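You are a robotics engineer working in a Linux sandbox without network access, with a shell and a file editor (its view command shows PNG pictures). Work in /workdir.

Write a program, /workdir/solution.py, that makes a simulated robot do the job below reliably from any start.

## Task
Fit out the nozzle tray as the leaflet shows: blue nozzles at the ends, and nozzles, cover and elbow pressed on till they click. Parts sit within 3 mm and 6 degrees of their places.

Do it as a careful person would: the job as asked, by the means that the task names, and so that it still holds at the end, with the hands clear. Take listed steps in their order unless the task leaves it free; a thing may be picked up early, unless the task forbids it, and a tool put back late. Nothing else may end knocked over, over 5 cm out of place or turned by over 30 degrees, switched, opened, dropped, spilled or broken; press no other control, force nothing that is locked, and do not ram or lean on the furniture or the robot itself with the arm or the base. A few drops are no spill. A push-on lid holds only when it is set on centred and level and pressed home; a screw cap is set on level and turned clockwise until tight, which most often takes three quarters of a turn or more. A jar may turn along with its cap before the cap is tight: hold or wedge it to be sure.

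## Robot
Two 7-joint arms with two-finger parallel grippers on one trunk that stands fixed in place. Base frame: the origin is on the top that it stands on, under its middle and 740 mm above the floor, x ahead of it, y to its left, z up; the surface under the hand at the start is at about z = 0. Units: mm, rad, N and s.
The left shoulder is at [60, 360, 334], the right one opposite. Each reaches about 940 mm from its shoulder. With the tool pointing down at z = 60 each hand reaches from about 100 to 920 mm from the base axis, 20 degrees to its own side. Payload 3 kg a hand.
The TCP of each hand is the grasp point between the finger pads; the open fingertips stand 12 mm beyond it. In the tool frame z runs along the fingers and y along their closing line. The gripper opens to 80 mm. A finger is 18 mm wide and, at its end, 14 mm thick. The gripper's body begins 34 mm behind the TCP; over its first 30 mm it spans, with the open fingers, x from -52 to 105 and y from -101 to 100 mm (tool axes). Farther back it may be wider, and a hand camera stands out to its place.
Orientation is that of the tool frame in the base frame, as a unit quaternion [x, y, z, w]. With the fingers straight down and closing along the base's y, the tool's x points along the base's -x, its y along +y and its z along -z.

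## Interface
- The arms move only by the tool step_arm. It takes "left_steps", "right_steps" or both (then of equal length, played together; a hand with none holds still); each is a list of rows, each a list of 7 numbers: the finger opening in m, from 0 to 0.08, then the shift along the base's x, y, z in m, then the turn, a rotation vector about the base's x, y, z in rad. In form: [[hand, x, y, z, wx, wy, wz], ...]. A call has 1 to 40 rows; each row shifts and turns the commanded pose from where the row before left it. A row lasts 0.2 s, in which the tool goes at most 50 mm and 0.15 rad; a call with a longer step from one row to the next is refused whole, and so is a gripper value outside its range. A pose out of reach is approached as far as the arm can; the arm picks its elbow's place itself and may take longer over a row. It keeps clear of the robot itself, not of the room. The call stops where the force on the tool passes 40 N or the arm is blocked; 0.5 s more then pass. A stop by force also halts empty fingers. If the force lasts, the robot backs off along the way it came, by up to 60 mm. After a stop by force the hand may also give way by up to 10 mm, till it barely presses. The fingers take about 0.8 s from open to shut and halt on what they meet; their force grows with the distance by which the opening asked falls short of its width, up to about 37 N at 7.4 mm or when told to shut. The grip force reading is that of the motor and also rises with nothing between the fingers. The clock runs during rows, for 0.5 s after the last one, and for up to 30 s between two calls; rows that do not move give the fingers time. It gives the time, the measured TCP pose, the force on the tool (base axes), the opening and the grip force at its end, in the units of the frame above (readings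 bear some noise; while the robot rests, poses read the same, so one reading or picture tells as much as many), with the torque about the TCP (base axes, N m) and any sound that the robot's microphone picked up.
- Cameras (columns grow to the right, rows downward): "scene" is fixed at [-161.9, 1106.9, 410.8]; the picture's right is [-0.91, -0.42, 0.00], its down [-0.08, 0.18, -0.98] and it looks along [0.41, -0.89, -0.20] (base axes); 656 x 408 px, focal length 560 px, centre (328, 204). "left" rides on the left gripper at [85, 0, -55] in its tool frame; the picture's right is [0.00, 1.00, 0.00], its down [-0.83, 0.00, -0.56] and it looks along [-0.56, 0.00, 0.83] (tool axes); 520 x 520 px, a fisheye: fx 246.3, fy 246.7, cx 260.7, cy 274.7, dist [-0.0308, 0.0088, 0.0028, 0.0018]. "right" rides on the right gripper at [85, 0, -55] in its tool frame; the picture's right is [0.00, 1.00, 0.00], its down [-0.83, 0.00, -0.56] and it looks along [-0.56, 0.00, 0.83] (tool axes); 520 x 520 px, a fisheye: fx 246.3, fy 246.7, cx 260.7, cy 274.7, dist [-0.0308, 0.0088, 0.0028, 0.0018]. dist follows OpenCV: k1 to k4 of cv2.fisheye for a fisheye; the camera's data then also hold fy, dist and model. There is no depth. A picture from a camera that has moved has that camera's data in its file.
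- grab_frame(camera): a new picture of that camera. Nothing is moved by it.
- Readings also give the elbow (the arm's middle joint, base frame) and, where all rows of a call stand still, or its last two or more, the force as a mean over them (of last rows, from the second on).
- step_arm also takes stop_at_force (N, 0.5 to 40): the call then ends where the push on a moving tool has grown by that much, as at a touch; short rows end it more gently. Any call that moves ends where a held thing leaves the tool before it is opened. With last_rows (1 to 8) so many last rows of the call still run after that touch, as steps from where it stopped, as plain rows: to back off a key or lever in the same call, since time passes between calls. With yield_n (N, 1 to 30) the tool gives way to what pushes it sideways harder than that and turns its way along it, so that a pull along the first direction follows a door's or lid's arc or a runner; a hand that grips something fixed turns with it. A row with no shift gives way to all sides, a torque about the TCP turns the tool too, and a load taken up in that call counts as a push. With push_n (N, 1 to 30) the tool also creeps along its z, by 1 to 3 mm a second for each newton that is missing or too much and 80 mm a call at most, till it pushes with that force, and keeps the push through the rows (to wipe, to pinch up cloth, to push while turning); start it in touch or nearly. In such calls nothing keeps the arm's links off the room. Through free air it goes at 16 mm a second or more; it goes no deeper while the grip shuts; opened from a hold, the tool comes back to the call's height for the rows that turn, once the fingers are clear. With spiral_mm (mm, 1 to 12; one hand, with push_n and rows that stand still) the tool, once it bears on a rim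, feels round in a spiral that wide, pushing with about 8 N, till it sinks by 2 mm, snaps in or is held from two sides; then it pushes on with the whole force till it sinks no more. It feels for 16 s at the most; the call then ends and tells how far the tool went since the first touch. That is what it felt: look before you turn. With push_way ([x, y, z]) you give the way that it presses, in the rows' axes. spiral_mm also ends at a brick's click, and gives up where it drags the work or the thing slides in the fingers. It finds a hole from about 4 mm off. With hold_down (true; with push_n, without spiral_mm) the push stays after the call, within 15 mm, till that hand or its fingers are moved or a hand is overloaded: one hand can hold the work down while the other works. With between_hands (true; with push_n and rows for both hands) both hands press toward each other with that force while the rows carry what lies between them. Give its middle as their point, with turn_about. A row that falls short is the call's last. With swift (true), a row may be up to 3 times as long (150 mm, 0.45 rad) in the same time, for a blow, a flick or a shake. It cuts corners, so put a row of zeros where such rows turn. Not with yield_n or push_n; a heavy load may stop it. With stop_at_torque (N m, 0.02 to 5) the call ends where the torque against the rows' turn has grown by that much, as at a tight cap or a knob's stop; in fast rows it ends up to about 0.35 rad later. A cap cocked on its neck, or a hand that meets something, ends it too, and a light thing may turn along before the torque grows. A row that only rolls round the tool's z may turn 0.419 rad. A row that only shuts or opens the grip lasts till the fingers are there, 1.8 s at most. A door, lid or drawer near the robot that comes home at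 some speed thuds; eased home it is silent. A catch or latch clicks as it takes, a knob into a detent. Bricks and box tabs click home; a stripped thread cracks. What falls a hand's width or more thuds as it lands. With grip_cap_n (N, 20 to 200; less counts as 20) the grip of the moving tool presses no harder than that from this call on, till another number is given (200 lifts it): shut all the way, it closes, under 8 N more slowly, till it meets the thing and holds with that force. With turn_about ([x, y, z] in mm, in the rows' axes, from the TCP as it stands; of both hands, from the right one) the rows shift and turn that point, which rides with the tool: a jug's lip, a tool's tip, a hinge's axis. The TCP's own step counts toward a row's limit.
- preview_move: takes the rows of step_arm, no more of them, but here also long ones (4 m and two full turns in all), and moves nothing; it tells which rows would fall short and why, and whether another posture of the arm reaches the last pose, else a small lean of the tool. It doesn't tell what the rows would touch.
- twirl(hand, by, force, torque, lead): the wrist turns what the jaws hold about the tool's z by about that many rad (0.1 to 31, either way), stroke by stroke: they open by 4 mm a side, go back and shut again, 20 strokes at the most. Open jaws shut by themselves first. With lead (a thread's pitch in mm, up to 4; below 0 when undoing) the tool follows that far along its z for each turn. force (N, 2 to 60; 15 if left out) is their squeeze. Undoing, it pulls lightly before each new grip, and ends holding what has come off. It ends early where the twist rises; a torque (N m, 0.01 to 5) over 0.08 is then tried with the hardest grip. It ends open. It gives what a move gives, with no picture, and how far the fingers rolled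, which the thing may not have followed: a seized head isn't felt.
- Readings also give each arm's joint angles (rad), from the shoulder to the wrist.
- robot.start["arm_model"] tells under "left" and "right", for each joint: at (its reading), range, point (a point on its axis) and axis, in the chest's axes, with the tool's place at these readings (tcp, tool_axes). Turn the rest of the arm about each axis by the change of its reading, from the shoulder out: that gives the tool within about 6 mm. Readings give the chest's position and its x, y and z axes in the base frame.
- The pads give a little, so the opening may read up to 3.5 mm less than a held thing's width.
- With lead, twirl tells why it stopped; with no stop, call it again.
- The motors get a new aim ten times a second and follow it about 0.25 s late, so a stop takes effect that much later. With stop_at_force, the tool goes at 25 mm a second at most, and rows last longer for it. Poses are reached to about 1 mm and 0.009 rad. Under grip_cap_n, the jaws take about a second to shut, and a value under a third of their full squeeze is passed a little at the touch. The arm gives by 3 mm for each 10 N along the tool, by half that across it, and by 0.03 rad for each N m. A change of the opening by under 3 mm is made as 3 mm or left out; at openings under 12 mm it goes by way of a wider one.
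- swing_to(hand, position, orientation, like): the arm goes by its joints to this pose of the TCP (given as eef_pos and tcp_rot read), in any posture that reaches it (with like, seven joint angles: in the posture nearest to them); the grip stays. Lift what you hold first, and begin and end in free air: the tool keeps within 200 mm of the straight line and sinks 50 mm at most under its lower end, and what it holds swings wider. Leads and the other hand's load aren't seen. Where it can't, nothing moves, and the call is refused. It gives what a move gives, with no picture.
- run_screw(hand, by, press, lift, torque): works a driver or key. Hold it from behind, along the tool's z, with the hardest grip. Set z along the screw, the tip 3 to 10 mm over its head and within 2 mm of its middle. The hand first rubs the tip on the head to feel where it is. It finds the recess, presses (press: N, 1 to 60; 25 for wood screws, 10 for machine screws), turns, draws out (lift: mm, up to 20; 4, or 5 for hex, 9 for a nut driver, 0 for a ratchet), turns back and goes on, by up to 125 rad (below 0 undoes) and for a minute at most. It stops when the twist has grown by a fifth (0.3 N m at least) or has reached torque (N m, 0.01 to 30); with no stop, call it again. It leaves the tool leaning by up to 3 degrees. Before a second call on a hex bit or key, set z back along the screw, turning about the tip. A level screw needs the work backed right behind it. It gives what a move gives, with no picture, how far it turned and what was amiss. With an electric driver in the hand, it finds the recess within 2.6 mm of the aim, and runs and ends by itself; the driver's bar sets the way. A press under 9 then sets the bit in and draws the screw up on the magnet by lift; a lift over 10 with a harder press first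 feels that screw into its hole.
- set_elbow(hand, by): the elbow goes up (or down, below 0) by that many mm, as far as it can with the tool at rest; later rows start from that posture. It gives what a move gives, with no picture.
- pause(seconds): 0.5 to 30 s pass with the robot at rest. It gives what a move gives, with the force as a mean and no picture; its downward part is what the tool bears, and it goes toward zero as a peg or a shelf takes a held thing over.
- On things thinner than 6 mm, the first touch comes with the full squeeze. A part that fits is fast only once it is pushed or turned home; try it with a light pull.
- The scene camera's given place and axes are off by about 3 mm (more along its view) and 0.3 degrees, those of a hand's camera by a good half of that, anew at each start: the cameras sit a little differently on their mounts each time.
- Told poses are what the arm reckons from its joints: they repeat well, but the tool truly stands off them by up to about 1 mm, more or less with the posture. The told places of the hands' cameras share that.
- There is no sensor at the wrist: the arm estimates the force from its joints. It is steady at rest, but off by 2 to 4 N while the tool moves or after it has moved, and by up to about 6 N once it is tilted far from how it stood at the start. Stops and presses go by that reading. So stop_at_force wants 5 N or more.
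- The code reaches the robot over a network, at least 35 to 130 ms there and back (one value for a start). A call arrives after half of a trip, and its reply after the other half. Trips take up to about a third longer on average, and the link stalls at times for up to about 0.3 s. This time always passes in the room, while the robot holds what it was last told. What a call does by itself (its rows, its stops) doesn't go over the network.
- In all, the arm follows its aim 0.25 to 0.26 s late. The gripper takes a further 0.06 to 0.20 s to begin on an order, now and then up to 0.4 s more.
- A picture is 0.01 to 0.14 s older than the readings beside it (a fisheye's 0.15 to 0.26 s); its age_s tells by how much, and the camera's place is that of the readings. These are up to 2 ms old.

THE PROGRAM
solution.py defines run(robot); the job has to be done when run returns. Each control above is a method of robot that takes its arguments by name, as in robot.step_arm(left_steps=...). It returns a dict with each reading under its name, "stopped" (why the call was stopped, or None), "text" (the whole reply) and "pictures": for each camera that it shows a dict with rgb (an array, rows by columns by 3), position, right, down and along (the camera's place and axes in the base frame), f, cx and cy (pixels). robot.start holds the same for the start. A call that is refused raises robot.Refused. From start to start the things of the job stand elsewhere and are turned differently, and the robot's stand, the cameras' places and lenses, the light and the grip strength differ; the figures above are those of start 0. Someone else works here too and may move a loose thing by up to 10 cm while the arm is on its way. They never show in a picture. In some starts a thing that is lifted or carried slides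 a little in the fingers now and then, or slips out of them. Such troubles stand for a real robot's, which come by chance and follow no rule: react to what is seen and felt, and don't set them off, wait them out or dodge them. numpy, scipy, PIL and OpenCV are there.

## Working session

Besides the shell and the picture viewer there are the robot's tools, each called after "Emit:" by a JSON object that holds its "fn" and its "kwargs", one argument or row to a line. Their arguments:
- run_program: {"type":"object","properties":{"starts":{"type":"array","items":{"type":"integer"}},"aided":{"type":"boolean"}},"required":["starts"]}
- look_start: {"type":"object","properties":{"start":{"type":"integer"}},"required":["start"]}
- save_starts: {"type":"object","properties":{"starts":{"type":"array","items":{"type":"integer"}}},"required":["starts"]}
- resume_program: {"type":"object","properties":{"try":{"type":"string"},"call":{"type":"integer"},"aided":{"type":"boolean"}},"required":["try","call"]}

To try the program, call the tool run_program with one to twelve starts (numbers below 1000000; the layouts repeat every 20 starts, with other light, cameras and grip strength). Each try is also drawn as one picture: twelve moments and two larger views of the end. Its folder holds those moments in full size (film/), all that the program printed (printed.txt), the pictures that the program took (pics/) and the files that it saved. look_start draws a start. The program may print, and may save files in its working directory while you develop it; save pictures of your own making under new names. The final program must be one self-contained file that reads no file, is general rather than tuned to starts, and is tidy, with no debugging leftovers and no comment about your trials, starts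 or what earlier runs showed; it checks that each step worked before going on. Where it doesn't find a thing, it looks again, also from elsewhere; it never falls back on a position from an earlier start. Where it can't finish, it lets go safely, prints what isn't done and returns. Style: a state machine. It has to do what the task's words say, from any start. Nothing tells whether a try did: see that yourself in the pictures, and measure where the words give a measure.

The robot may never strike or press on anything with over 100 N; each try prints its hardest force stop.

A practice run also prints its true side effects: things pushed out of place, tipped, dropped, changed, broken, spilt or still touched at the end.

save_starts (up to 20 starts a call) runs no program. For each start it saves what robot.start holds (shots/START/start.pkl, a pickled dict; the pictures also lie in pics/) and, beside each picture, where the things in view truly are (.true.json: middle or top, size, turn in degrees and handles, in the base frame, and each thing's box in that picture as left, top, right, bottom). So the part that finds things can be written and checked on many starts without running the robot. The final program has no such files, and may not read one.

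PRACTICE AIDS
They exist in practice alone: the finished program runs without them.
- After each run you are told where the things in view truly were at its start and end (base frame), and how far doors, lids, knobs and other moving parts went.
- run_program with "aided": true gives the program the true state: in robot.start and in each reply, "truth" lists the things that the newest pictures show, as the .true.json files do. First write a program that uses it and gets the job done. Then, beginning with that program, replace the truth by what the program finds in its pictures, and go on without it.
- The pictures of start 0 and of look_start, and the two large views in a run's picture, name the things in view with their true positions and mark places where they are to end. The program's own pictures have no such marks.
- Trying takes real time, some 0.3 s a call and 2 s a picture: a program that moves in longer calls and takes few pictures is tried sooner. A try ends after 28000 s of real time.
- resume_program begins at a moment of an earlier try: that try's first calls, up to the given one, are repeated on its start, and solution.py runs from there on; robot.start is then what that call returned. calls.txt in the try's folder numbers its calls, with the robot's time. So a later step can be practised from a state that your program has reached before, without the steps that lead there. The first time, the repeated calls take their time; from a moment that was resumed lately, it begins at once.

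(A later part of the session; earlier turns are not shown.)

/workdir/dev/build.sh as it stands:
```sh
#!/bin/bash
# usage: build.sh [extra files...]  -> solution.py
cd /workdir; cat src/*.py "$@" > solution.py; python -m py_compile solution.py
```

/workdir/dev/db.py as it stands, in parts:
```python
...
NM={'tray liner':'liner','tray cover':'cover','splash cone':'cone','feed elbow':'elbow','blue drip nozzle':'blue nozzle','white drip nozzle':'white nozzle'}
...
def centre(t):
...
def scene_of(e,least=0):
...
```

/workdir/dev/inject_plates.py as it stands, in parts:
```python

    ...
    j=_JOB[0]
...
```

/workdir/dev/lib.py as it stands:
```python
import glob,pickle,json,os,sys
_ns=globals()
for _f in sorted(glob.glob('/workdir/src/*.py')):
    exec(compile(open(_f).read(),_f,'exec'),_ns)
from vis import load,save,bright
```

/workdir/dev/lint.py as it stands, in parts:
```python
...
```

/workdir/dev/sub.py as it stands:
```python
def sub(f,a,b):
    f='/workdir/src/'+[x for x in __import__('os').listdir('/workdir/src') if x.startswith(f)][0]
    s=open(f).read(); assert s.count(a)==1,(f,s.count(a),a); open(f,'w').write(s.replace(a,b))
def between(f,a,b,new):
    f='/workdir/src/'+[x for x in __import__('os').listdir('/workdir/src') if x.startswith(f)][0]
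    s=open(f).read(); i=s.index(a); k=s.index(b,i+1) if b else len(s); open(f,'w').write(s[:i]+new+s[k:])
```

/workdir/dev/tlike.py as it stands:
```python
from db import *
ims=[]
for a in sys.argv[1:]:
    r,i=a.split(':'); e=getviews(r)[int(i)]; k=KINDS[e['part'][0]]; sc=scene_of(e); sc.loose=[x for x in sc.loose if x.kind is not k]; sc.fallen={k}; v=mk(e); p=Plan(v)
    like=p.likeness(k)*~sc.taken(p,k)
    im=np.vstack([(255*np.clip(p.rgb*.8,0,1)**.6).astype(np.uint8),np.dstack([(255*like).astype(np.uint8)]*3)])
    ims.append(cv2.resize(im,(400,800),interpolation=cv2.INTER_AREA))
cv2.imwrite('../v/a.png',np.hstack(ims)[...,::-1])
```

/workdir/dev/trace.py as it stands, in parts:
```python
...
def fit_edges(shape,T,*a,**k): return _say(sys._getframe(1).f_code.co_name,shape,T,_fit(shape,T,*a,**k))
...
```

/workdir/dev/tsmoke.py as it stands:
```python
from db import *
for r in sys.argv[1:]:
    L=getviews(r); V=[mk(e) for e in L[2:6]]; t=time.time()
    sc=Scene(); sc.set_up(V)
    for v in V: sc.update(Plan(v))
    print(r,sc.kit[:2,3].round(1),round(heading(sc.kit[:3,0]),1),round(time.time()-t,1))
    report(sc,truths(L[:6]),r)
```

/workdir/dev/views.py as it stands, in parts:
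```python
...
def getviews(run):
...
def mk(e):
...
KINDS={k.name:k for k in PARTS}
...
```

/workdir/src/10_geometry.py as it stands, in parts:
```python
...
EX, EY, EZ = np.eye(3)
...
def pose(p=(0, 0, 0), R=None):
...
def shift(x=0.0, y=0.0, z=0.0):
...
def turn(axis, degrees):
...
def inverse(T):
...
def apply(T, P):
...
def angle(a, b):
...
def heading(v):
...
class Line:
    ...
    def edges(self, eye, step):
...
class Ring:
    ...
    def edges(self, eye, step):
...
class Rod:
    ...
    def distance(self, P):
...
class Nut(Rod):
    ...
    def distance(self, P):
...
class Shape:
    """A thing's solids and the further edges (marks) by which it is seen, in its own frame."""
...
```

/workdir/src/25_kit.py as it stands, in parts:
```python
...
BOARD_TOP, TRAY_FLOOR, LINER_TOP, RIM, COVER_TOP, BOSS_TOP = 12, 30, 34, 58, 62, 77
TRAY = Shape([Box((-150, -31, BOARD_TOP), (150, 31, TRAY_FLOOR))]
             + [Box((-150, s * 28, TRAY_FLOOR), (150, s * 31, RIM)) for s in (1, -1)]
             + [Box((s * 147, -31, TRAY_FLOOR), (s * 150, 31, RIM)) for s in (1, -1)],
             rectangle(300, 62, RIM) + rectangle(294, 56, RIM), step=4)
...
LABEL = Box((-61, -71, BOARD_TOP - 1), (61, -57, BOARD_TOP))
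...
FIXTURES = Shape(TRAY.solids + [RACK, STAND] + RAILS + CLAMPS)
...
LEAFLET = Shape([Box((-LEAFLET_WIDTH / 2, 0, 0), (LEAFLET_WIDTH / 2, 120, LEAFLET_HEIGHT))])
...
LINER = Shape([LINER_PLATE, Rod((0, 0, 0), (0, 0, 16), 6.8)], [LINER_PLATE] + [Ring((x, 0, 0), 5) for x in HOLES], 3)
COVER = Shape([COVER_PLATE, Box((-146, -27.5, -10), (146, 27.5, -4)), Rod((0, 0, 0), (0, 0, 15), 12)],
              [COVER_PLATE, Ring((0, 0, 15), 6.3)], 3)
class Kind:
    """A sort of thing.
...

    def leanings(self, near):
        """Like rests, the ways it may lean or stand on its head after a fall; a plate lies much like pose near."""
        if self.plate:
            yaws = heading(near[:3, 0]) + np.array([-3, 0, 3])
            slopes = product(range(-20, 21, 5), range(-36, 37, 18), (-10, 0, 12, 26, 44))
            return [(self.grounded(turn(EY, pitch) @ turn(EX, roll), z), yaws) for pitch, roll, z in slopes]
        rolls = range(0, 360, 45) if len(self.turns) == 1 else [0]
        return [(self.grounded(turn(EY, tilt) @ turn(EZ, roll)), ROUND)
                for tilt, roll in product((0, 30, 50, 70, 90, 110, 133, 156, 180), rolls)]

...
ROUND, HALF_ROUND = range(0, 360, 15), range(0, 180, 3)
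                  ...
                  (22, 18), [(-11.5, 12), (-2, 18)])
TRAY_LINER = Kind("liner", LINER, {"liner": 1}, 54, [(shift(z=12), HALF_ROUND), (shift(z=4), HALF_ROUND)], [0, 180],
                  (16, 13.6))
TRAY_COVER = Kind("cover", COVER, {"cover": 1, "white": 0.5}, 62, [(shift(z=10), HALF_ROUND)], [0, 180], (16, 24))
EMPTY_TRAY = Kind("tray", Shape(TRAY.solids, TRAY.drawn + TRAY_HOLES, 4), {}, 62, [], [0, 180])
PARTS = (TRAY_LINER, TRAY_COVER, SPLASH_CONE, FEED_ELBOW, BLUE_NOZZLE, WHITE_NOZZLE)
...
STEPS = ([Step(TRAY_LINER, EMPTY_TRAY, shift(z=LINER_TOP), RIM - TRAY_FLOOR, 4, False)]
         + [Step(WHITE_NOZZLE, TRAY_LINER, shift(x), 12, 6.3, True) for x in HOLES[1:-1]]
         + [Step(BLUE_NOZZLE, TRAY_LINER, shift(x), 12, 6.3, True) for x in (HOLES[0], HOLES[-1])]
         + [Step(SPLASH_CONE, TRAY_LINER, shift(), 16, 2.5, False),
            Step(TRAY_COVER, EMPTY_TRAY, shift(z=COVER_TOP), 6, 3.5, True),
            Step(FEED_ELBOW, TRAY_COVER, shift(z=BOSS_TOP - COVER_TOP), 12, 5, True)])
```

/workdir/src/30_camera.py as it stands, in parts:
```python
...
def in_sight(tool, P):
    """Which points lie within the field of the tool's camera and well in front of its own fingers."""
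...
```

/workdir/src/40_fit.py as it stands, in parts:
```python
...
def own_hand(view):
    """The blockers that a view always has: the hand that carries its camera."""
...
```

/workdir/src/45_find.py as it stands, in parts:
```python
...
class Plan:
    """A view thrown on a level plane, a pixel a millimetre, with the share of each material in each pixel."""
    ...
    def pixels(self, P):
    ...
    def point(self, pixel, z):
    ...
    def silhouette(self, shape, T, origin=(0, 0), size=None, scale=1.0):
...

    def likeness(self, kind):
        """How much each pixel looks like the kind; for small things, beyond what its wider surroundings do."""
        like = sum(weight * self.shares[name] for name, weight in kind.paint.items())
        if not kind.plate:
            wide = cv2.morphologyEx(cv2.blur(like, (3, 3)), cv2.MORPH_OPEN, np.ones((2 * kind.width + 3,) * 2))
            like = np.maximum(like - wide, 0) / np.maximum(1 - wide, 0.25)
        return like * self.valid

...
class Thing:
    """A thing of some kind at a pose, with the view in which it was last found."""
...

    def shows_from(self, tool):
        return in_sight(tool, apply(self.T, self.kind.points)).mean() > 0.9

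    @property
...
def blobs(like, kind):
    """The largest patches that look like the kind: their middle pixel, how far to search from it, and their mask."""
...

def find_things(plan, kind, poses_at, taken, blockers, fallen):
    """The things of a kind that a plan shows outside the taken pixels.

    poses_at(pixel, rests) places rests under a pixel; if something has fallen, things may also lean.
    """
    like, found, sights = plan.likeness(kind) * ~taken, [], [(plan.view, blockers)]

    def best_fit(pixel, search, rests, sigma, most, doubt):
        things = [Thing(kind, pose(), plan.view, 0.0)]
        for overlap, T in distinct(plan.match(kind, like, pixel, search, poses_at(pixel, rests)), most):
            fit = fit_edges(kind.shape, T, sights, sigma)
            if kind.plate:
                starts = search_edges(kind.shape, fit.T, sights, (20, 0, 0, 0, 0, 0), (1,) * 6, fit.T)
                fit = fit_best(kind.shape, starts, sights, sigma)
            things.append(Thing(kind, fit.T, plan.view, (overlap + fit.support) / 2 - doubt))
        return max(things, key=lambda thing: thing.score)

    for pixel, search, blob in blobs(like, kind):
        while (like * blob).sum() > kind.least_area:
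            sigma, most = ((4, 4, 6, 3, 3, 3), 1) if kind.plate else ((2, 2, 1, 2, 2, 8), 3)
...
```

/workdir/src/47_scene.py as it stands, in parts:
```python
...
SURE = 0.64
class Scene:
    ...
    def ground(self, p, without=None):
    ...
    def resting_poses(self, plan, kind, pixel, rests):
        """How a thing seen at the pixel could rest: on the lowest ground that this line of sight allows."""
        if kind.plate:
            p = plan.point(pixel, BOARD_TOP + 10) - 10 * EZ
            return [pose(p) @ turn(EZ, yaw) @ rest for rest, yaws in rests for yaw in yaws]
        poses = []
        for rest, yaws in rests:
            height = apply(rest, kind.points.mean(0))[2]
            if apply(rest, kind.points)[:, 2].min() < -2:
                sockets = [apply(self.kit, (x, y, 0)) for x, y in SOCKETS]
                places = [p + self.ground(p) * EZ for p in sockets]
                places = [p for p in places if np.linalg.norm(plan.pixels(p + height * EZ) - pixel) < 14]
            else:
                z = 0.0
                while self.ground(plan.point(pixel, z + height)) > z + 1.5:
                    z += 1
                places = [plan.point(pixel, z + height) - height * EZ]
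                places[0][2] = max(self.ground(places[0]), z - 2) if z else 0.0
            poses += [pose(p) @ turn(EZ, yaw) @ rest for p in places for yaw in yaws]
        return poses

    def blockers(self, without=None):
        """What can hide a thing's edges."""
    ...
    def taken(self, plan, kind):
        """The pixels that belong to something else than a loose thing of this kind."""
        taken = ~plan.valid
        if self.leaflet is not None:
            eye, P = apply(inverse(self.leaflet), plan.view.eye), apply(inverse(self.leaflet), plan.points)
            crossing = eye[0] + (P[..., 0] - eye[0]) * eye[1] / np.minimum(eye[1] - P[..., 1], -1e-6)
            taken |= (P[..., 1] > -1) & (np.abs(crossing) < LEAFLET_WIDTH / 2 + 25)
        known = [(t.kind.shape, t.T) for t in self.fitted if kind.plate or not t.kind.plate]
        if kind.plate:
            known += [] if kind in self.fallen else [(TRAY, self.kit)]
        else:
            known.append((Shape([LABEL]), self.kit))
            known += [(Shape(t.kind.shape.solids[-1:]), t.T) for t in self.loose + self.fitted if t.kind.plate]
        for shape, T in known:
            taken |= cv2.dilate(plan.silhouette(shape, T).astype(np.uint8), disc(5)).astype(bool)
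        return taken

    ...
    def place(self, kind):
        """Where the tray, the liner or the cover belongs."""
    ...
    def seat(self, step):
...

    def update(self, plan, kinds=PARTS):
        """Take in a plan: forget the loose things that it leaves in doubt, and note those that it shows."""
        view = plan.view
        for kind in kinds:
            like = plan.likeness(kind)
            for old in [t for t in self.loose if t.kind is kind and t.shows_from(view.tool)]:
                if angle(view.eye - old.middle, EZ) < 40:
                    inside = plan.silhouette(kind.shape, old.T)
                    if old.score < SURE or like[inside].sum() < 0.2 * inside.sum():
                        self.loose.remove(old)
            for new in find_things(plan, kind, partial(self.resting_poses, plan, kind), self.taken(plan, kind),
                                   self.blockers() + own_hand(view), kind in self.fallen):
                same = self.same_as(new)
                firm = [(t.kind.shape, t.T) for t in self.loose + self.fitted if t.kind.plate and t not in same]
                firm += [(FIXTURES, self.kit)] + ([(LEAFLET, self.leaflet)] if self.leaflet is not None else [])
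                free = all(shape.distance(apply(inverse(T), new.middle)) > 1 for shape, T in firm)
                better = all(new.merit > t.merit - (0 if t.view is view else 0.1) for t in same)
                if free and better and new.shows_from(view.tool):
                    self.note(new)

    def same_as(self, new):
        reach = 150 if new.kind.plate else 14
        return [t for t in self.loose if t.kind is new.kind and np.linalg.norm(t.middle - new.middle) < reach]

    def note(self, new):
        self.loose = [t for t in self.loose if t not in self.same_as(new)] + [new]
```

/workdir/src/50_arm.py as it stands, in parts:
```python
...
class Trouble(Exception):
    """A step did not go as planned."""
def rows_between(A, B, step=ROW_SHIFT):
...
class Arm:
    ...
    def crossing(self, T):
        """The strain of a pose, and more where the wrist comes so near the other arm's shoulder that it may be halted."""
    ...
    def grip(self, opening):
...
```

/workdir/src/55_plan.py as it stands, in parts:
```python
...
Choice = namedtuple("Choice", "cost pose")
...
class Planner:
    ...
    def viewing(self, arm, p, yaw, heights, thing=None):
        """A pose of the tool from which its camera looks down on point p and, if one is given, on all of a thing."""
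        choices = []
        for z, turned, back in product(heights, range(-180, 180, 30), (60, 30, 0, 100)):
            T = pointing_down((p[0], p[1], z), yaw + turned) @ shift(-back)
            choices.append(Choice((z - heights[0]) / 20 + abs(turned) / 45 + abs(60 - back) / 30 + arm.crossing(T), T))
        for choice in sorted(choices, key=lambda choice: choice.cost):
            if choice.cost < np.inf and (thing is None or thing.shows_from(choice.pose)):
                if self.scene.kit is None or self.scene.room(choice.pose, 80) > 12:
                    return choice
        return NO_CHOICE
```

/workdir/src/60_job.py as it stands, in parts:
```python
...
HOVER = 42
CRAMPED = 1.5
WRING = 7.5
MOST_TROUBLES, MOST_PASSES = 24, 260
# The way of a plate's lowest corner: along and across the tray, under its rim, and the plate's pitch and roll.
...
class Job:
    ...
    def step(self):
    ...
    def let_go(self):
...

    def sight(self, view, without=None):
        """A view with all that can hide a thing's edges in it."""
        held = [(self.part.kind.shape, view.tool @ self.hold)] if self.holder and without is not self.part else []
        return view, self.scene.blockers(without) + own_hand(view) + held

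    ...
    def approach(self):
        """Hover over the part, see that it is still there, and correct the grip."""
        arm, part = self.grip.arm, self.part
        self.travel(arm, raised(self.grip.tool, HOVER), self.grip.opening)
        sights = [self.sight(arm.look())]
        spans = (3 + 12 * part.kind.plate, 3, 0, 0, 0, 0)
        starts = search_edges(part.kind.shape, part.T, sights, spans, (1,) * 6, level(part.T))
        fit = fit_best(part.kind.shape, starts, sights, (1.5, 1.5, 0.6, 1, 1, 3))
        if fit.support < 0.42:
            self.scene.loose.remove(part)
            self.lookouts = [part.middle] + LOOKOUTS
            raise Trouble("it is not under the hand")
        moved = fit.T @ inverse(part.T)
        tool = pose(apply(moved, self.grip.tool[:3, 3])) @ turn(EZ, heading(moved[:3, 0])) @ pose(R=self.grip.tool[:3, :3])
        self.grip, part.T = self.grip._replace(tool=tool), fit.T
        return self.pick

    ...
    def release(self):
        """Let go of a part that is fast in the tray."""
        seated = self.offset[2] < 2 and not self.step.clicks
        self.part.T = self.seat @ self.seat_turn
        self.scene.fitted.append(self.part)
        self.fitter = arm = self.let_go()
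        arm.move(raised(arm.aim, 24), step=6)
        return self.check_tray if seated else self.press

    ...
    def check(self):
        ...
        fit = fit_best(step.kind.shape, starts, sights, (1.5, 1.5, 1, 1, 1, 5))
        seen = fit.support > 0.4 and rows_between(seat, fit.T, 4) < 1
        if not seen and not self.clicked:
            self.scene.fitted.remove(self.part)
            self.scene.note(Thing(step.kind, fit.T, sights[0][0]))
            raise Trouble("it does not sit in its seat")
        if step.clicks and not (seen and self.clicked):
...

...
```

```bash
cd /workdir; cat > /tmp/ed.py <<'EOF'
from sub import *
sub('25_', '''    def leanings(self, near):''', '''    def misfit(self, T, seat):
        """How far the thing at pose T stands out of the space that it takes up in its seat."""
        return self.shape.distance(apply(inverse(seat) @ T, self.points)).max()

    def leanings(self, near):''')
sub('25_', '''TRAY_LINER = Kind("liner", LINER, {"liner": 1}, 54, [(shift(z=12), HALF_ROUND), (shift(z=4), HALF_ROUND)], [0, 180],
                  (16, 13.6))
TRAY_COVER = Kind("cover", COVER, {"cover": 1, "white": 0.5}, 62, [(shift(z=10), HALF_ROUND)], [0, 180], (16, 24))
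''', '''TRAY_LINER = Kind("liner", LINER, {"liner": 1}, 54, [(shift(z=z), HALF_ROUND) for z in (4, 12, 22, 50)], [0, 180],
                  (16, 13.6))
TRAY_COVER = Kind("cover", COVER, {"cover": 1, "white": 0.5}, 62, [(shift(z=z), HALF_ROUND) for z in (10, 52)],
                  [0, 180], (16, 24))
''')
sub('47_', '''        if kind.plate:
            p = plan.point(pixel, BOARD_TOP + 10) - 10 * EZ
            return [pose(p) @ turn(EZ, yaw) @ rest for rest, yaws in rests for yaw in yaws]
        poses = []
        for rest, yaws in rests:
            height = apply(rest, kind.points.mean(0))[2]
            if apply(rest, kind.points)[:, 2].min() < -2:
''', '''        poses = []
        for rest, yaws in rests:
            height = apply(rest, kind.points.mean(0))[2]
            if kind.plate:
                p = plan.point(pixel, BOARD_TOP + height)
                places = [p - height * EZ] if p[2] > self.ground(p, kind) else []
            elif apply(rest, kind.points)[:, 2].min() < -2:
''')
sub('47_', '''        known = [(t.kind.shape, t.T) for t in self.fitted if kind.plate or not t.kind.plate]
        if kind.plate:
            known += [] if kind in self.fallen else [(TRAY, self.kit)]
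        else:
''', '''        known = [(t.kind.shape, t.T) for t in self.fitted if t.kind is kind or not (kind.plate or t.kind.plate)]
        if kind.plate:
            known += [] if kind in self.fallen else [(TRAY, self.kit)]
        else:
''')
sub('47_', '''shape.distance(apply(inverse(T), new.middle)) > 1 for''', '''shape.distance(apply(inverse(T), new.middle)) > 1 - 4 * kind.plate for''')
sub('55_', '''Choice((z - heights[0]) / 20 + abs(turned) / 45 + abs(60 - back) / 30 + arm.crossing(T), T))''',
 '''Choice(abs(z - heights[0]) / 20 + abs(turned) / 45 + abs(60 - back) / 30 + arm.crossing(T), T))''')
sub('60_', '''    def sight(self, view, without=None):''', '''    def count_as_fitted(self, arm):
        self.fitter, self.part.T = arm, self.seat @ self.seat_turn
        self.scene.fitted.append(self.part)

    def sight(self, view, without=None):''')
sub('60_', '''        """Hover over the part, see that it is still there, and correct the grip."""''',
 '''        """Hover over the part, see that it is still there, and correct the grip. It may have fallen into its seat."""''')
sub('60_', '''        moved = fit.T @ inverse(part.T)
''', '''        if not self.misses and part.kind.misfit(fit.T, self.seat) < SEATED:
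            self.scene.loose.remove(part)
            self.count_as_fitted(arm)
            return self.press
        moved = fit.T @ inverse(part.T)
''')
sub('60_', '''        self.part.T = self.seat @ self.seat_turn
        self.scene.fitted.append(self.part)
        self.fitter = arm = self.let_go()
''', '''        arm = self.let_go()
        self.count_as_fitted(arm)
''')
sub('60_', '''        seen = fit.support > 0.4 and rows_between(seat, fit.T, 4) < 1
        if not seen and not self.clicked:
            self.scene.fitted.remove(self.part)
''', '''        seen = fit.support > 0.4 and step.kind.misfit(fit.T, seat) < SEATED
        if not self.clicked and (not seen or step.clicks and self.misses < 2):
            self.misses += 1
            self.scene.fitted.remove(self.part)
''')
sub('60_', '''            raise Trouble("it does not sit in its seat")''', '''            raise Trouble("it has not clicked" if seen else "it does not sit in its seat")''')
sub('60_', '''CRAMPED = 1.5
''', '''CRAMPED = 1.5
SEATED = 4.0
''')
EOF
cd dev; PYTHONPATH=. python /tmp/ed.py; cat > tfall.py <<'EOF'
from db import *
from multiprocessing import Pool
def one(r):
    L=getviews(r); out=[]; last=None; n=0
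    for i,e in enumerate(L):
        if e['label'] not in('look_over','inspect') or not e['part'] or not KINDS[e['part'][0]].plate or i<8: continue
        k=KINDS[e['part'][0]]; tr=[t for t in e['truth'] if NM.get(t['name'])==k.name]
        if not tr: continue
        t=tr[0]; n=n+1 if t['centre']==last else 0; last=t['centre']
        if n>5: continue
        sc=scene_of(e); sc.loose=[x for x in sc.loose if x.kind is not k]; sc.fallen={k}; v=mk(e); t0=time.time()
        sc.update(Plan(v),[k]); f=[x for x in sc.loose if x.kind is k]
        if n==0: out.append(f"\n{r} {k.name} {t['centre']} {t['yaw']} {t['tilt']}:")
        out.append(f"{i}{e['label'][0]} "+' '.join((f"ok{x.score:.2f}" if np.abs(centre(x)-t['centre']).max()<4 else f"BAD{(centre(x)-t['centre']).round()}{x.score:.2f}") for x in f)+';')
    return ' '.join(out)
if __name__=='__main__':
    print(*Pool(4).map(one,sys.argv[1:]))
EOF
nproc; time python tfall.py 052_start32 052_start34 052_start35 052_start39 051_start32 051_start25 049_start26
```

```text
2

052_start32 liner [315.0, -27.0, 59.0] 163.0 15: 8l ok0.80; 9i ; 
052_start32 liner [250.0, -110.0, 40.0] 90.0 0: 12l ok0.65; 13l BAD[12. -6. -5.]0.63; 14l ; 15l ; 16i ; 17l ok0.72; 
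052_start34 liner [281.0, 57.0, 68.0] 152.0 2: 8l ok0.89; 9i ok0.86; 
052_start34 liner [231.0, 7.0, 68.0] 105.0 0: 11l ok0.88; 12i ok0.84; 
052_start34 liner [222.0, -1.0, 68.0] 98.0 0: 14l ok0.89; 15i ok0.85; 
052_start34 cover [440.0, -200.0, 25.0] -90.0 0: 21i ok0.88; 
052_start34 cover [316.0, -113.0, 62.0] -4.0 15: 23l ; 24l ; 25l ; 26l BAD[ 46.   5. -24.]0.66; 27l ; 28l ; 
052_start35 liner [263.0, -59.0, 68.0] 136.0 0: 8l ok0.83; 9i ok0.78; 
052_start35 liner [255.0, -67.0, 68.0] 129.0 0: 11l ok0.87; 12i ok0.81; 
052_start35 liner [245.0, -84.0, 68.0] 113.0 0: 14l ok0.82; 15i ok0.82; 
052_start35 cover [440.0, -300.0, 25.0] -90.0 0: 21i ok0.88; 
052_start35 cover [250.0, -110.0, 66.0] -90.0 0: 24l ok0.90; 25l ; 26l ; 27l ; 28l ; 29l ; 
052_start39 liner [316.0, -10.0, 61.0] -177.0 12: 8l ok0.81; 9i ; 
052_start39 liner [250.0, -109.0, 40.0] 90.0 0: 12l ok0.70; 13l ; 14l ; 15l ; 16i ; 17l ok0.69; 
051_start32 liner [336.0, 8.0, 56.0] -161.0 14: 8l ; 9l ok0.83; 10l ; 11l ; 12l ; 13l ; 
051_start25 cover [440.0, -300.0, 25.0] -90.0 0: 83i ok0.89; 
051_start25 cover [342.0, -235.0, 29.0] -89.0 2: 85l ok0.91; 86i ok0.85; 
049_start26 cover [440.0, -200.0, 25.0] -90.0 0: 81i ok0.90; 
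049_start26 cover [381.0, -183.0, 25.0] -74.0 0: 83l ok0.91; 84i ok0.90;
real	1m25.069s
user	2m42.691s
sys	0m1.570s
```

```bash
cd /workdir/dev; cat > tfall1.py <<'EOF'
from db import *
import lib
_fb=lib.fit_best
for a in sys.argv[1:]:
    r,i=a.split(':'); e=getviews(r)[int(i)]; k=KINDS[e['part'][0]]; sc=scene_of(e); sc.loose=[x for x in sc.loose if x.kind is not k]; sc.fallen={k}; v=mk(e); p=Plan(v)
    t=[t for t in e['truth'] if NM.get(t['name'])==k.name][0]; print(a,t['centre'],t['yaw'],t['tilt'])
    def fb(shape,S,*aa,**kk):
        f=_fb(shape,S,*aa,**kk); th=Thing(k,f.T); print(f"   fit {(centre(th)-t['centre']).round(1)} yaw {heading(f.T[:3,0]):.0f} tilt {angle(f.T[:3,2],EZ):.0f} sup {f.support:.2f} shows {in_sight(v.tool,apply(f.T,k.points)).mean():.2f}"); return f
    lib.fit_best=fb
    _d=distinct
    def d(m,most):
        r=_d(m,most); print('  matches',len(m),[(round(o,2),(centre(Thing(k,T))-t['centre']).round().tolist(),round(angle(T[:3,2],EZ))) for o,T in r]); return r
    lib.distinct=d
    like=p.likeness(k)*~sc.taken(p,k); print('  blobs',[(p.point(px,40).round().tolist(),s,int((like*b).sum())) for px,s,b in blobs(like,k)])
    sc.update(p,[k]); print('  ->',[(centre(x).round(),x.score) for x in sc.loose if x.kind is k])
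EOF
python tfall1.py 052_start34:23 052_start34:24 052_start35:25 052_start32:12 052_start32:13 052_start32:16; python tlike.py 052_start34:24 052_start35:25 052_start32:13 052_start32:16
```

```text
052_start34:23 [316.0, -113.0, 62.0] -4.0 15
  blobs [([309.0, -111.0, 40.0], 120, 16822), ([503.0, -17.0, 40.0], 120, 5102)]
  matches 120 [(0.72, [-5.0, 1.0, -38.0], 0)]
   fit [ 0.9  1.2 -0.7] yaw 176 tilt 15 sup 0.95 shows 0.88
  matches 120 []
  -> []
052_start34:24 [316.0, -113.0, 62.0] -4.0 15
  blobs [([325.0, -120.0, 40.0], 120, 14889), ([502.0, -44.0, 40.0], 120, 4752)]
  matches 120 [(0.67, [21.0, -16.0, -38.0], 0)]
   fit [ 23.3 -11.1 -31.5] yaw 0 tilt 4 sup 0.46 shows 0.94
  matches 672 [(0.68, [29.0, -14.0, -35.0], 5), (0.67, [-1.0, -17.0, -40.0], 18), (0.66, [69.0, 1.0, -3.0], 23), (0.65, [-2.0, -12.0, -34.0], 36), (0.64, [38.0, -10.0, -27.0], 19)]
   fit [ 6.6 -3.5 -8.7] yaw -4 tilt 16 sup 0.85 shows 0.84
   fit [  3.5  -8.2 -21.9] yaw -4 tilt 22 sup 0.76 shows 0.84
   fit [47.9  3.   2.1] yaw -4 tilt 18 sup 0.60 shows 0.95
   fit [  4.1  -6.8 -24.4] yaw -4 tilt 39 sup 0.72 shows 0.84
   fit [ 24.4  -9.  -27.3] yaw 3 tilt 6 sup 0.46 shows 0.96
  -> []
052_start35:25 [250.0, -110.0, 66.0] -90.0 0
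  blobs [([248.0, -77.0, 40.0], 120, 16273), ([500.0, -195.0, 40.0], 120, 4053)]
  matches 60 [(0.6, [-1.0, 18.0, 1.0], 0)]
   fit [-0.7  1.5 -2.3] yaw 90 tilt 0 sup 0.96 shows 0.77
  matches 612 [(0.74, [-4.0, -2.0, -19.0], 21), (0.71, [-1.0, 2.0, -21.0], 19), (0.71, [-2.0, -3.0, -16.0], 10), (0.71, [3.0, 3.0, -25.0], 36), (0.71, [-0.0, -9.0, -1.0], 39)]
   fit [-0.7  1.4 -2.6] yaw 90 tilt 1 sup 0.95 shows 0.78
   fit [ -1.9   1.7 -14.7] yaw 89 tilt 22 sup 0.58 shows 0.81
   fit [-0.7  1.4 -2.6] yaw 90 tilt 1 sup 0.95 shows 0.78
   fit [  4.3   2.1 -21.5] yaw 90 tilt 37 sup 0.35 shows 0.91
   fit [ 0.4 -2.8  4. ] yaw 89 tilt 25 sup 0.58 shows 0.83
  -> []
052_start32:12 [250.0, -110.0, 40.0] 90.0 0
  blobs [([255.0, -109.0, 40.0], 120, 11507)]
  matches 120 [(0.68, [8.0, 3.0, 0.0], 0)]
   fit [ 9.8  3.2 -0.5] yaw 90 tilt 1 sup 0.53 shows 1.00
  matches 612 [(0.79, [10.0, 11.0, -1.0], 36), (0.71, [10.0, 3.0, 2.0], 18), (0.71, [-1.0, 11.0, -1.0], 36), (0.66, [7.0, -31.0, 23.0], 39), (0.66, [6.0, 11.0, 3.0], 19)]
   fit [11.   3.1  1.5] yaw 90 tilt 29 sup 0.51 shows 1.00
   fit [11.1  2.4 -4.4] yaw 90 tilt 8 sup 0.49 shows 1.00
   fit [-3.3  2.7 -1.1] yaw 90 tilt 35 sup 0.72 shows 1.00
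   fit [  6.4 -22.2  27.1] yaw 94 tilt 39 sup 0.41 shows 1.00
   fit [ 5.3 -0.1 -5.2] yaw 90 tilt 27 sup 0.38 shows 1.00
  -> [(array([ 247., -107.,   39.]), 0.6527709681481386)]
052_start32:13 [250.0, -110.0, 40.0] 90.0 0
  blobs [([258.0, -44.0, 40.0], 73, 5410), ([260.0, -173.0, 40.0], 69, 4445)]
  matches 120 [(0.62, [6.0, 10.0, 0.0], 0)]
   fit [ 6.6  0.2 -1.1] yaw 90 tilt 2 sup 0.45 shows 0.91
  matches 612 [(0.74, [-0.0, 7.0, -1.0], 36), (0.64, [2.0, 13.0, 2.0], 18), (0.63, [13.0, 5.0, -1.0], 36), (0.59, [3.0, 61.0, 23.0], 39)]
   fit [0.2 0.9 4.7] yaw 89 tilt 33 sup 0.60 shows 0.91
   fit [ 2.2 -0.5  0.6] yaw 89 tilt 4 sup 0.47 shows 0.89
   fit [12.5 -5.7 -5.5] yaw 90 tilt 29 sup 0.75 shows 0.91
   fit [ 4.6 44.8 22.6] yaw 93 tilt 33 sup 0.41 shows 0.94
  -> [(array([ 262., -116.,   35.]), 0.6326781908860282)]
052_start32:16 [250.0, -110.0, 40.0] 90.0 0
  blobs []
  -> []
```

View /workdir/v/a.png

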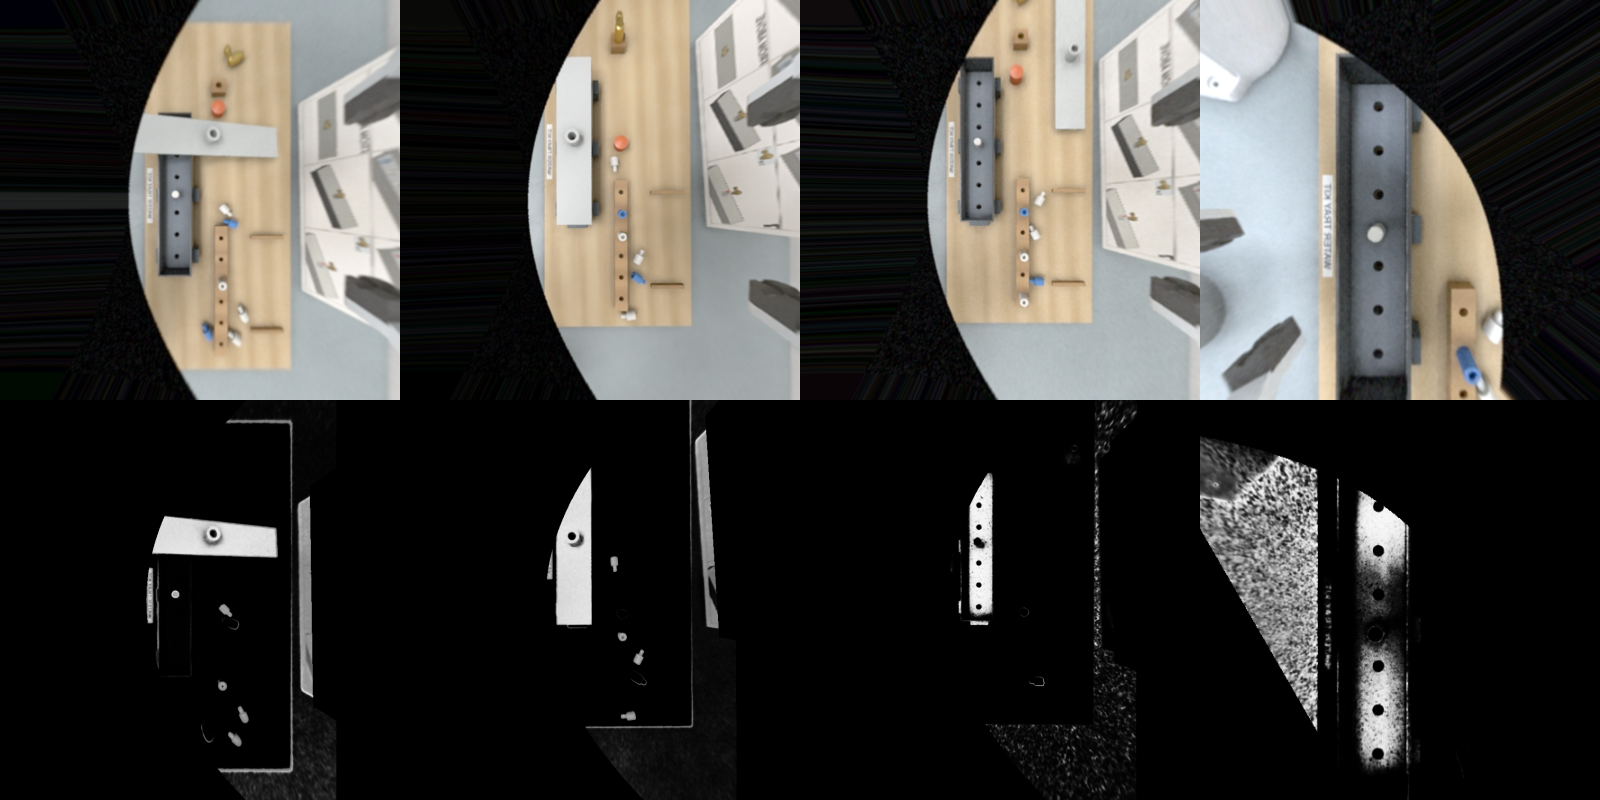

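```bash
cd /workdir/dev; cat > thome.py <<'EOF'
from db import *
for r in sys.argv[1:]:
    L=getviews(r); last=None
    for i,e in enumerate(L):
        if e['label'] not in('look_over','inspect') or not e['part'] or not KINDS[e['part'][0]].plate or i<7: continue
        k=KINDS[e['part'][0]]; tr=[t for t in e['truth'] if NM.get(t['name'])==k.name]
        if not tr: continue
        t=tr[0]; sc=scene_of(e); v=mk(e); T=sc.place(k); sh=in_sight(v.tool,apply(T,k.points)).mean()
        if sh<.75: continue
        p=Plan(v); s=[(v,sc.blockers()+own_hand(v))]; inside=p.silhouette(k.shape,T)
        f=fit_edges(k.shape,T,s,(1.5,1.5,1,.3,.3,.5))
        if t['centre']!=last: print('\n',r[4:],k.name,t['centre'],t['yaw'],end=': ')
        last=t['centre']; print(f"{f.support:.2f}/{p.likeness(k)[inside].mean():.2f}/{k.misfit(f.T,T):.1f}",end=' ')
EOF
python thome.py 052_start32 052_start34 052_start35 052_start39 051_start32
```

```text
 start32 liner [315.0, -27.0, 59.0] 163.0: 0.40/0.22/4.0 
 start32 liner [250.0, -110.0, 40.0] 90.0: 0.94/0.69/3.0 0.69/0.60/1.3 0.62/0.57/1.8 0.81/0.35/1.8 0.94/0.72/2.8 0.68/0.66/0.6 0.93/0.38/1.7 0.89/0.68/2.3 0.73/0.62/0.8 0.62/0.57/1.9 0.85/0.41/1.1 0.97/0.69/2.7 0.70/0.62/0.9 0.59/0.56/2.4 0.81/0.43/1.8 0.97/0.67/2.9 0.73/0.63/0.9 0.58/0.56/1.9 0.88/0.60/0.9 0.94/0.66/1.8 0.98/0.51/1.4 
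 start34 liner [281.0, 57.0, 68.0] 152.0: 0.29/0.23/3.2 
 start34 liner [231.0, 7.0, 68.0] 105.0: 0.24/0.60/1.7 0.16/0.58/2.6 
 start34 liner [222.0, -1.0, 68.0] 98.0: 0.22/0.57/0.7 0.21/0.47/2.2 
 start34 cover [316.0, -113.0, 62.0] -4.0: 0.45/0.21/1.9 0.35/0.20/2.7 0.23/0.20/2.7 0.35/0.13/1.4 0.44/0.20/4.0 
 start35 liner [263.0, -59.0, 68.0] 136.0: 0.26/0.23/2.5 0.33/0.35/2.6 
 start35 liner [255.0, -67.0, 68.0] 129.0: 0.33/0.28/1.8 0.37/0.38/2.3 
 start35 liner [245.0, -84.0, 68.0] 113.0: 0.31/0.43/2.2 0.22/0.52/2.6 
 start35 cover [250.0, -110.0, 66.0] -90.0: 0.99/0.85/1.9 0.95/0.62/1.0 0.98/0.77/1.8 0.97/0.84/0.7 
 start39 liner [316.0, -10.0, 61.0] -177.0: 0.26/0.18/2.6 
 start39 liner [250.0, -109.0, 40.0] 90.0: 0.97/0.68/1.8 0.65/0.58/1.3 0.67/0.56/1.8 0.82/0.33/1.1 0.97/0.69/1.7 0.87/0.29/0.7 0.94/0.69/2.2 0.66/0.63/1.1 0.64/0.57/2.0 0.79/0.30/0.9 0.91/0.68/1.9 0.65/0.64/0.7 0.78/0.58/1.8 0.76/0.30/0.6 0.88/0.69/1.9 0.65/0.63/0.6 0.80/0.57/1.8 0.77/0.30/0.9 0.97/0.69/1.7 0.92/0.30/1.0 0.80/0.70/1.9 0.71/0.63/1.4 0.82/0.58/1.9 0.77/0.32/1.1 
 start32 liner [336.0, 8.0, 56.0] -161.0: 0.52/0.19/3.0 0.45/0.16/1.5 
```

```bash
cd /workdir; cat > /tmp/ed.py <<'EOF'
from sub import *
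sub('45_', '''    def shows_from(self, tool):
        return in_sight(tool, apply(self.T, self.kind.points)).mean() > 0.9
''', '''    def shows_from(self, tool, share=0.9):
        return in_sight(tool, apply(self.T, self.kind.points)).mean() > share
''')
sub('45_', '''    def likeness(self, kind):''', '''    def mean_inside(self, values, shape, T):
        inside = self.silhouette(shape, T)
        return values[inside].sum() / max(1, inside.sum())

    def likeness(self, kind):''')
sub('47_', '''        known = [(t.kind.shape, t.T) for t in self.fitted if t.kind is kind or not (kind.plate or t.kind.plate)]
        if kind.plate:
            known += [] if kind in self.fallen else [(TRAY, self.kit)]
        else:
            known.append((Shape([LABEL]), self.kit))
''', '''        if kind.plate:
            known = [] if kind in self.fallen else [(TRAY, self.kit)]
        else:
            known = [(Shape([LABEL]), self.kit)] + [(t.kind.shape, t.T) for t in self.fitted if not t.kind.plate]
''')
between('47_', '''    def update(self, plan, kinds=PARTS):''', '''    def same_as(self, new):''', '''    def update(self, plan, kinds=PARTS):
        """Take in a plan: forget the loose things that it leaves in doubt, and note those that it shows."""
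        view = plan.view
        for kind in kinds:
            like = plan.likeness(kind)
            for old in [t for t in self.loose if t.kind is kind and t.shows_from(view.tool)]:
                doubtful = old.score < SURE or plan.mean_inside(like, kind.shape, old.T) < 0.2
                if doubtful and angle(view.eye - old.middle, EZ) < 40:
                    self.loose.remove(old)
            for new in self.find(plan, kind, like):
                same = self.same_as(new)
                firm = [(t.kind.shape, t.T) for t in self.loose + self.fitted if t.kind.plate and t not in same]
                firm += [(FIXTURES, self.kit)] + ([(LEAFLET, self.leaflet)] if self.leaflet is not None else [])
                free = all(shape.distance(apply(inverse(T), new.middle)) > 1 - 4 * kind.plate for shape, T in firm)
                better = all(new.merit > t.merit - (0 if t.view is view else 0.1) for t in same)
                if free and better and new.shows_from(view.tool, 0.75 if kind.plate and kind in self.fallen else 0.9):
                    self.note(new)

    def find(self, plan, kind, like):
        """The loose things of a kind in a plan. A plate that fell into its place lies in shade, and is told by edges."""
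        if sum(t.kind is kind for t in self.fitted) == sum(step.kind is kind for step in STEPS):
            return []
        sights = [(plan.view, self.blockers() + own_hand(plan.view))]
        if kind.plate and kind in self.fallen and plan.mean_inside(like, kind.shape, self.place(kind)) > 0.25:
            fit = fit_edges(kind.shape, self.place(kind), sights, (1.5, 1.5, 1, 0.3, 0.3, 0.5))
            if fit.support > 0.6:
                return [Thing(kind, fit.T, plan.view, (1 + fit.support) / 2)]
        return find_things(plan, kind, like * ~self.taken(plan, kind), partial(self.resting_poses, plan, kind),
                           sights, kind in self.fallen)

''')
sub('45_', '''def find_things(plan, kind, poses_at, taken, blockers, fallen):
    """The things of a kind that a plan shows outside the taken pixels.
''', '''def find_things(plan, kind, like, poses_at, sights, fallen):
    """The things of a kind in a plan, given how much each pixel looks like it.
''')
sub('45_', '''    like, found, sights = plan.likeness(kind) * ~taken, [], [(plan.view, blockers)]
''', '''    found = []
''')
sub('47_', '''        """The loose things of a kind in a plan. A plate that fell into its place lies in shade, and is told by edges."""''',
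 '''        """The loose things of a kind in a plan. A plate that fell into its place is in shade, and told by its edges."""''')
EOF
cd dev; cat sub.py; PYTHONPATH=. python /tmp/ed.py; time python tfall.py 052_start32 052_start34 052_start35 052_start39 051_start32;  python tsmoke.py 049_start25 049_start26 049_start30 050_start32
```

```text
def sub(f,a,b):
    f='/workdir/src/'+[x for x in __import__('os').listdir('/workdir/src') if x.startswith(f)][0]
    s=open(f).read(); assert s.count(a)==1,(f,s.count(a),a); open(f,'w').write(s.replace(a,b))
def between(f,a,b,new):
    f='/workdir/src/'+[x for x in __import__('os').listdir('/workdir/src') if x.startswith(f)][0]
    s=open(f).read(); i=s.index(a); k=s.index(b,i+1) if b else len(s); open(f,'w').write(s[:i]+new+s[k:])

052_start32 liner [315.0, -27.0, 59.0] 163.0 15: 8l ok0.80; 9i ; 
052_start32 liner [250.0, -110.0, 40.0] 90.0 0: 12l ok0.97; 13l ok0.84; 14l ; 15l ok0.81; 16i ok0.90; 17l ok0.97; 
052_start34 liner [281.0, 57.0, 68.0] 152.0 2: 8l ok0.89; 9i ok0.86; 
052_start34 liner [231.0, 7.0, 68.0] 105.0 0: 11l ok0.88; 12i ok0.84; 
052_start34 liner [222.0, -1.0, 68.0] 98.0 0: 14l ok0.89; 15i ok0.85; 
052_start34 cover [440.0, -200.0, 25.0] -90.0 0: 21i ok0.88; 
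052_start34 cover [316.0, -113.0, 62.0] -4.0 15: 23l ok0.84; 24l BAD[ 7. -3. -9.]0.70; 25l ; 26l BAD[ 46.   5. -24.]0.66; 27l ; 28l ; 
052_start35 liner [263.0, -59.0, 68.0] 136.0 0: 8l ok0.83; 9i ok0.78; 
052_start35 liner [255.0, -67.0, 68.0] 129.0 0: 11l ok0.87; 12i ok0.81; 
052_start35 liner [245.0, -84.0, 68.0] 113.0 0: 14l ok0.82; 15i ok0.82; 
052_start35 cover [440.0, -300.0, 25.0] -90.0 0: 21i ok0.88; 
052_start35 cover [250.0, -110.0, 66.0] -90.0 0: 24l ok0.99; 25l ok0.98; 26l ; 27l ; 28l ; 29l ; 
052_start39 liner [316.0, -10.0, 61.0] -177.0 12: 8l ok0.81; 9i ; 
052_start39 liner [250.0, -109.0, 40.0] 90.0 0: 12l ok0.99; 13l ok0.83; 14l ; 15l ok0.84; 16i ok0.91; 17l ok0.99; 
051_start32 liner [336.0, 8.0, 56.0] -161.0 14: 8l ok0.87; 9l ok0.83; 10l ; 11l ; 12l ; 13l ;
049_start25 [ 250.3 -110.6] -89.8 22.7
049_start25 li 0.80; co 0.90; wh 0.85; wh 0.85; bl 0.76; wh 0.78; wh 0.82; bl 0.77; co 0.84; el 0.74; FALSE cover [403. 557.  16.] 0.63
049_start26 [249.5  -8.9] -90.2 23.6
049_start26 li 0.81; co 0.89; wh 0.83; wh 0.75; bl 0.74; wh 0.81; wh 0.79; bl 0.81; co 0.87; el 0.77; FALSE white nozzle [ 515. -186.    8.] 0.51
049_start30 [ 250.2 -111.2] -89.7 22.1
049_start30 BAD li 0.85 [ 1.3 -0.8 -3.5] tilt 1; co 0.89; wh 0.87; wh 0.86; bl 0.81; wh 0.83; wh 0.83; bl 0.86; co 0.84; el 0.74; FALSE white nozzle [532.  18.   8.] 0.54
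050_start32 [ 250.7 -110.4] -89.9 23.0
050_start32 BAD li 0.83 [ 4.5 -1.3 -3. ] tilt 2; co 0.87; wh 0.90; wh 0.86; bl 0.74; wh 0.78; wh 0.77; bl 0.78; co 0.86; el 0.79; FALSE white nozzle [ 524. -136.    8.] 0.48
real	1m4.611s
user	1m54.553s
sys	0m1.409s
```

```bash
cd /workdir; dev/build.sh; python dev/lint.py; dev/build.sh dev/trace.py dev/inject_plates.py
```

```text
undefined []
unused ['_', '__init__']
unused attrs set()
long [(409, 122), (1039, 122), (1098, 121), (1357, 122), (1372, 127), (1374, 121), (1660, 123), (1782, 121)]
```

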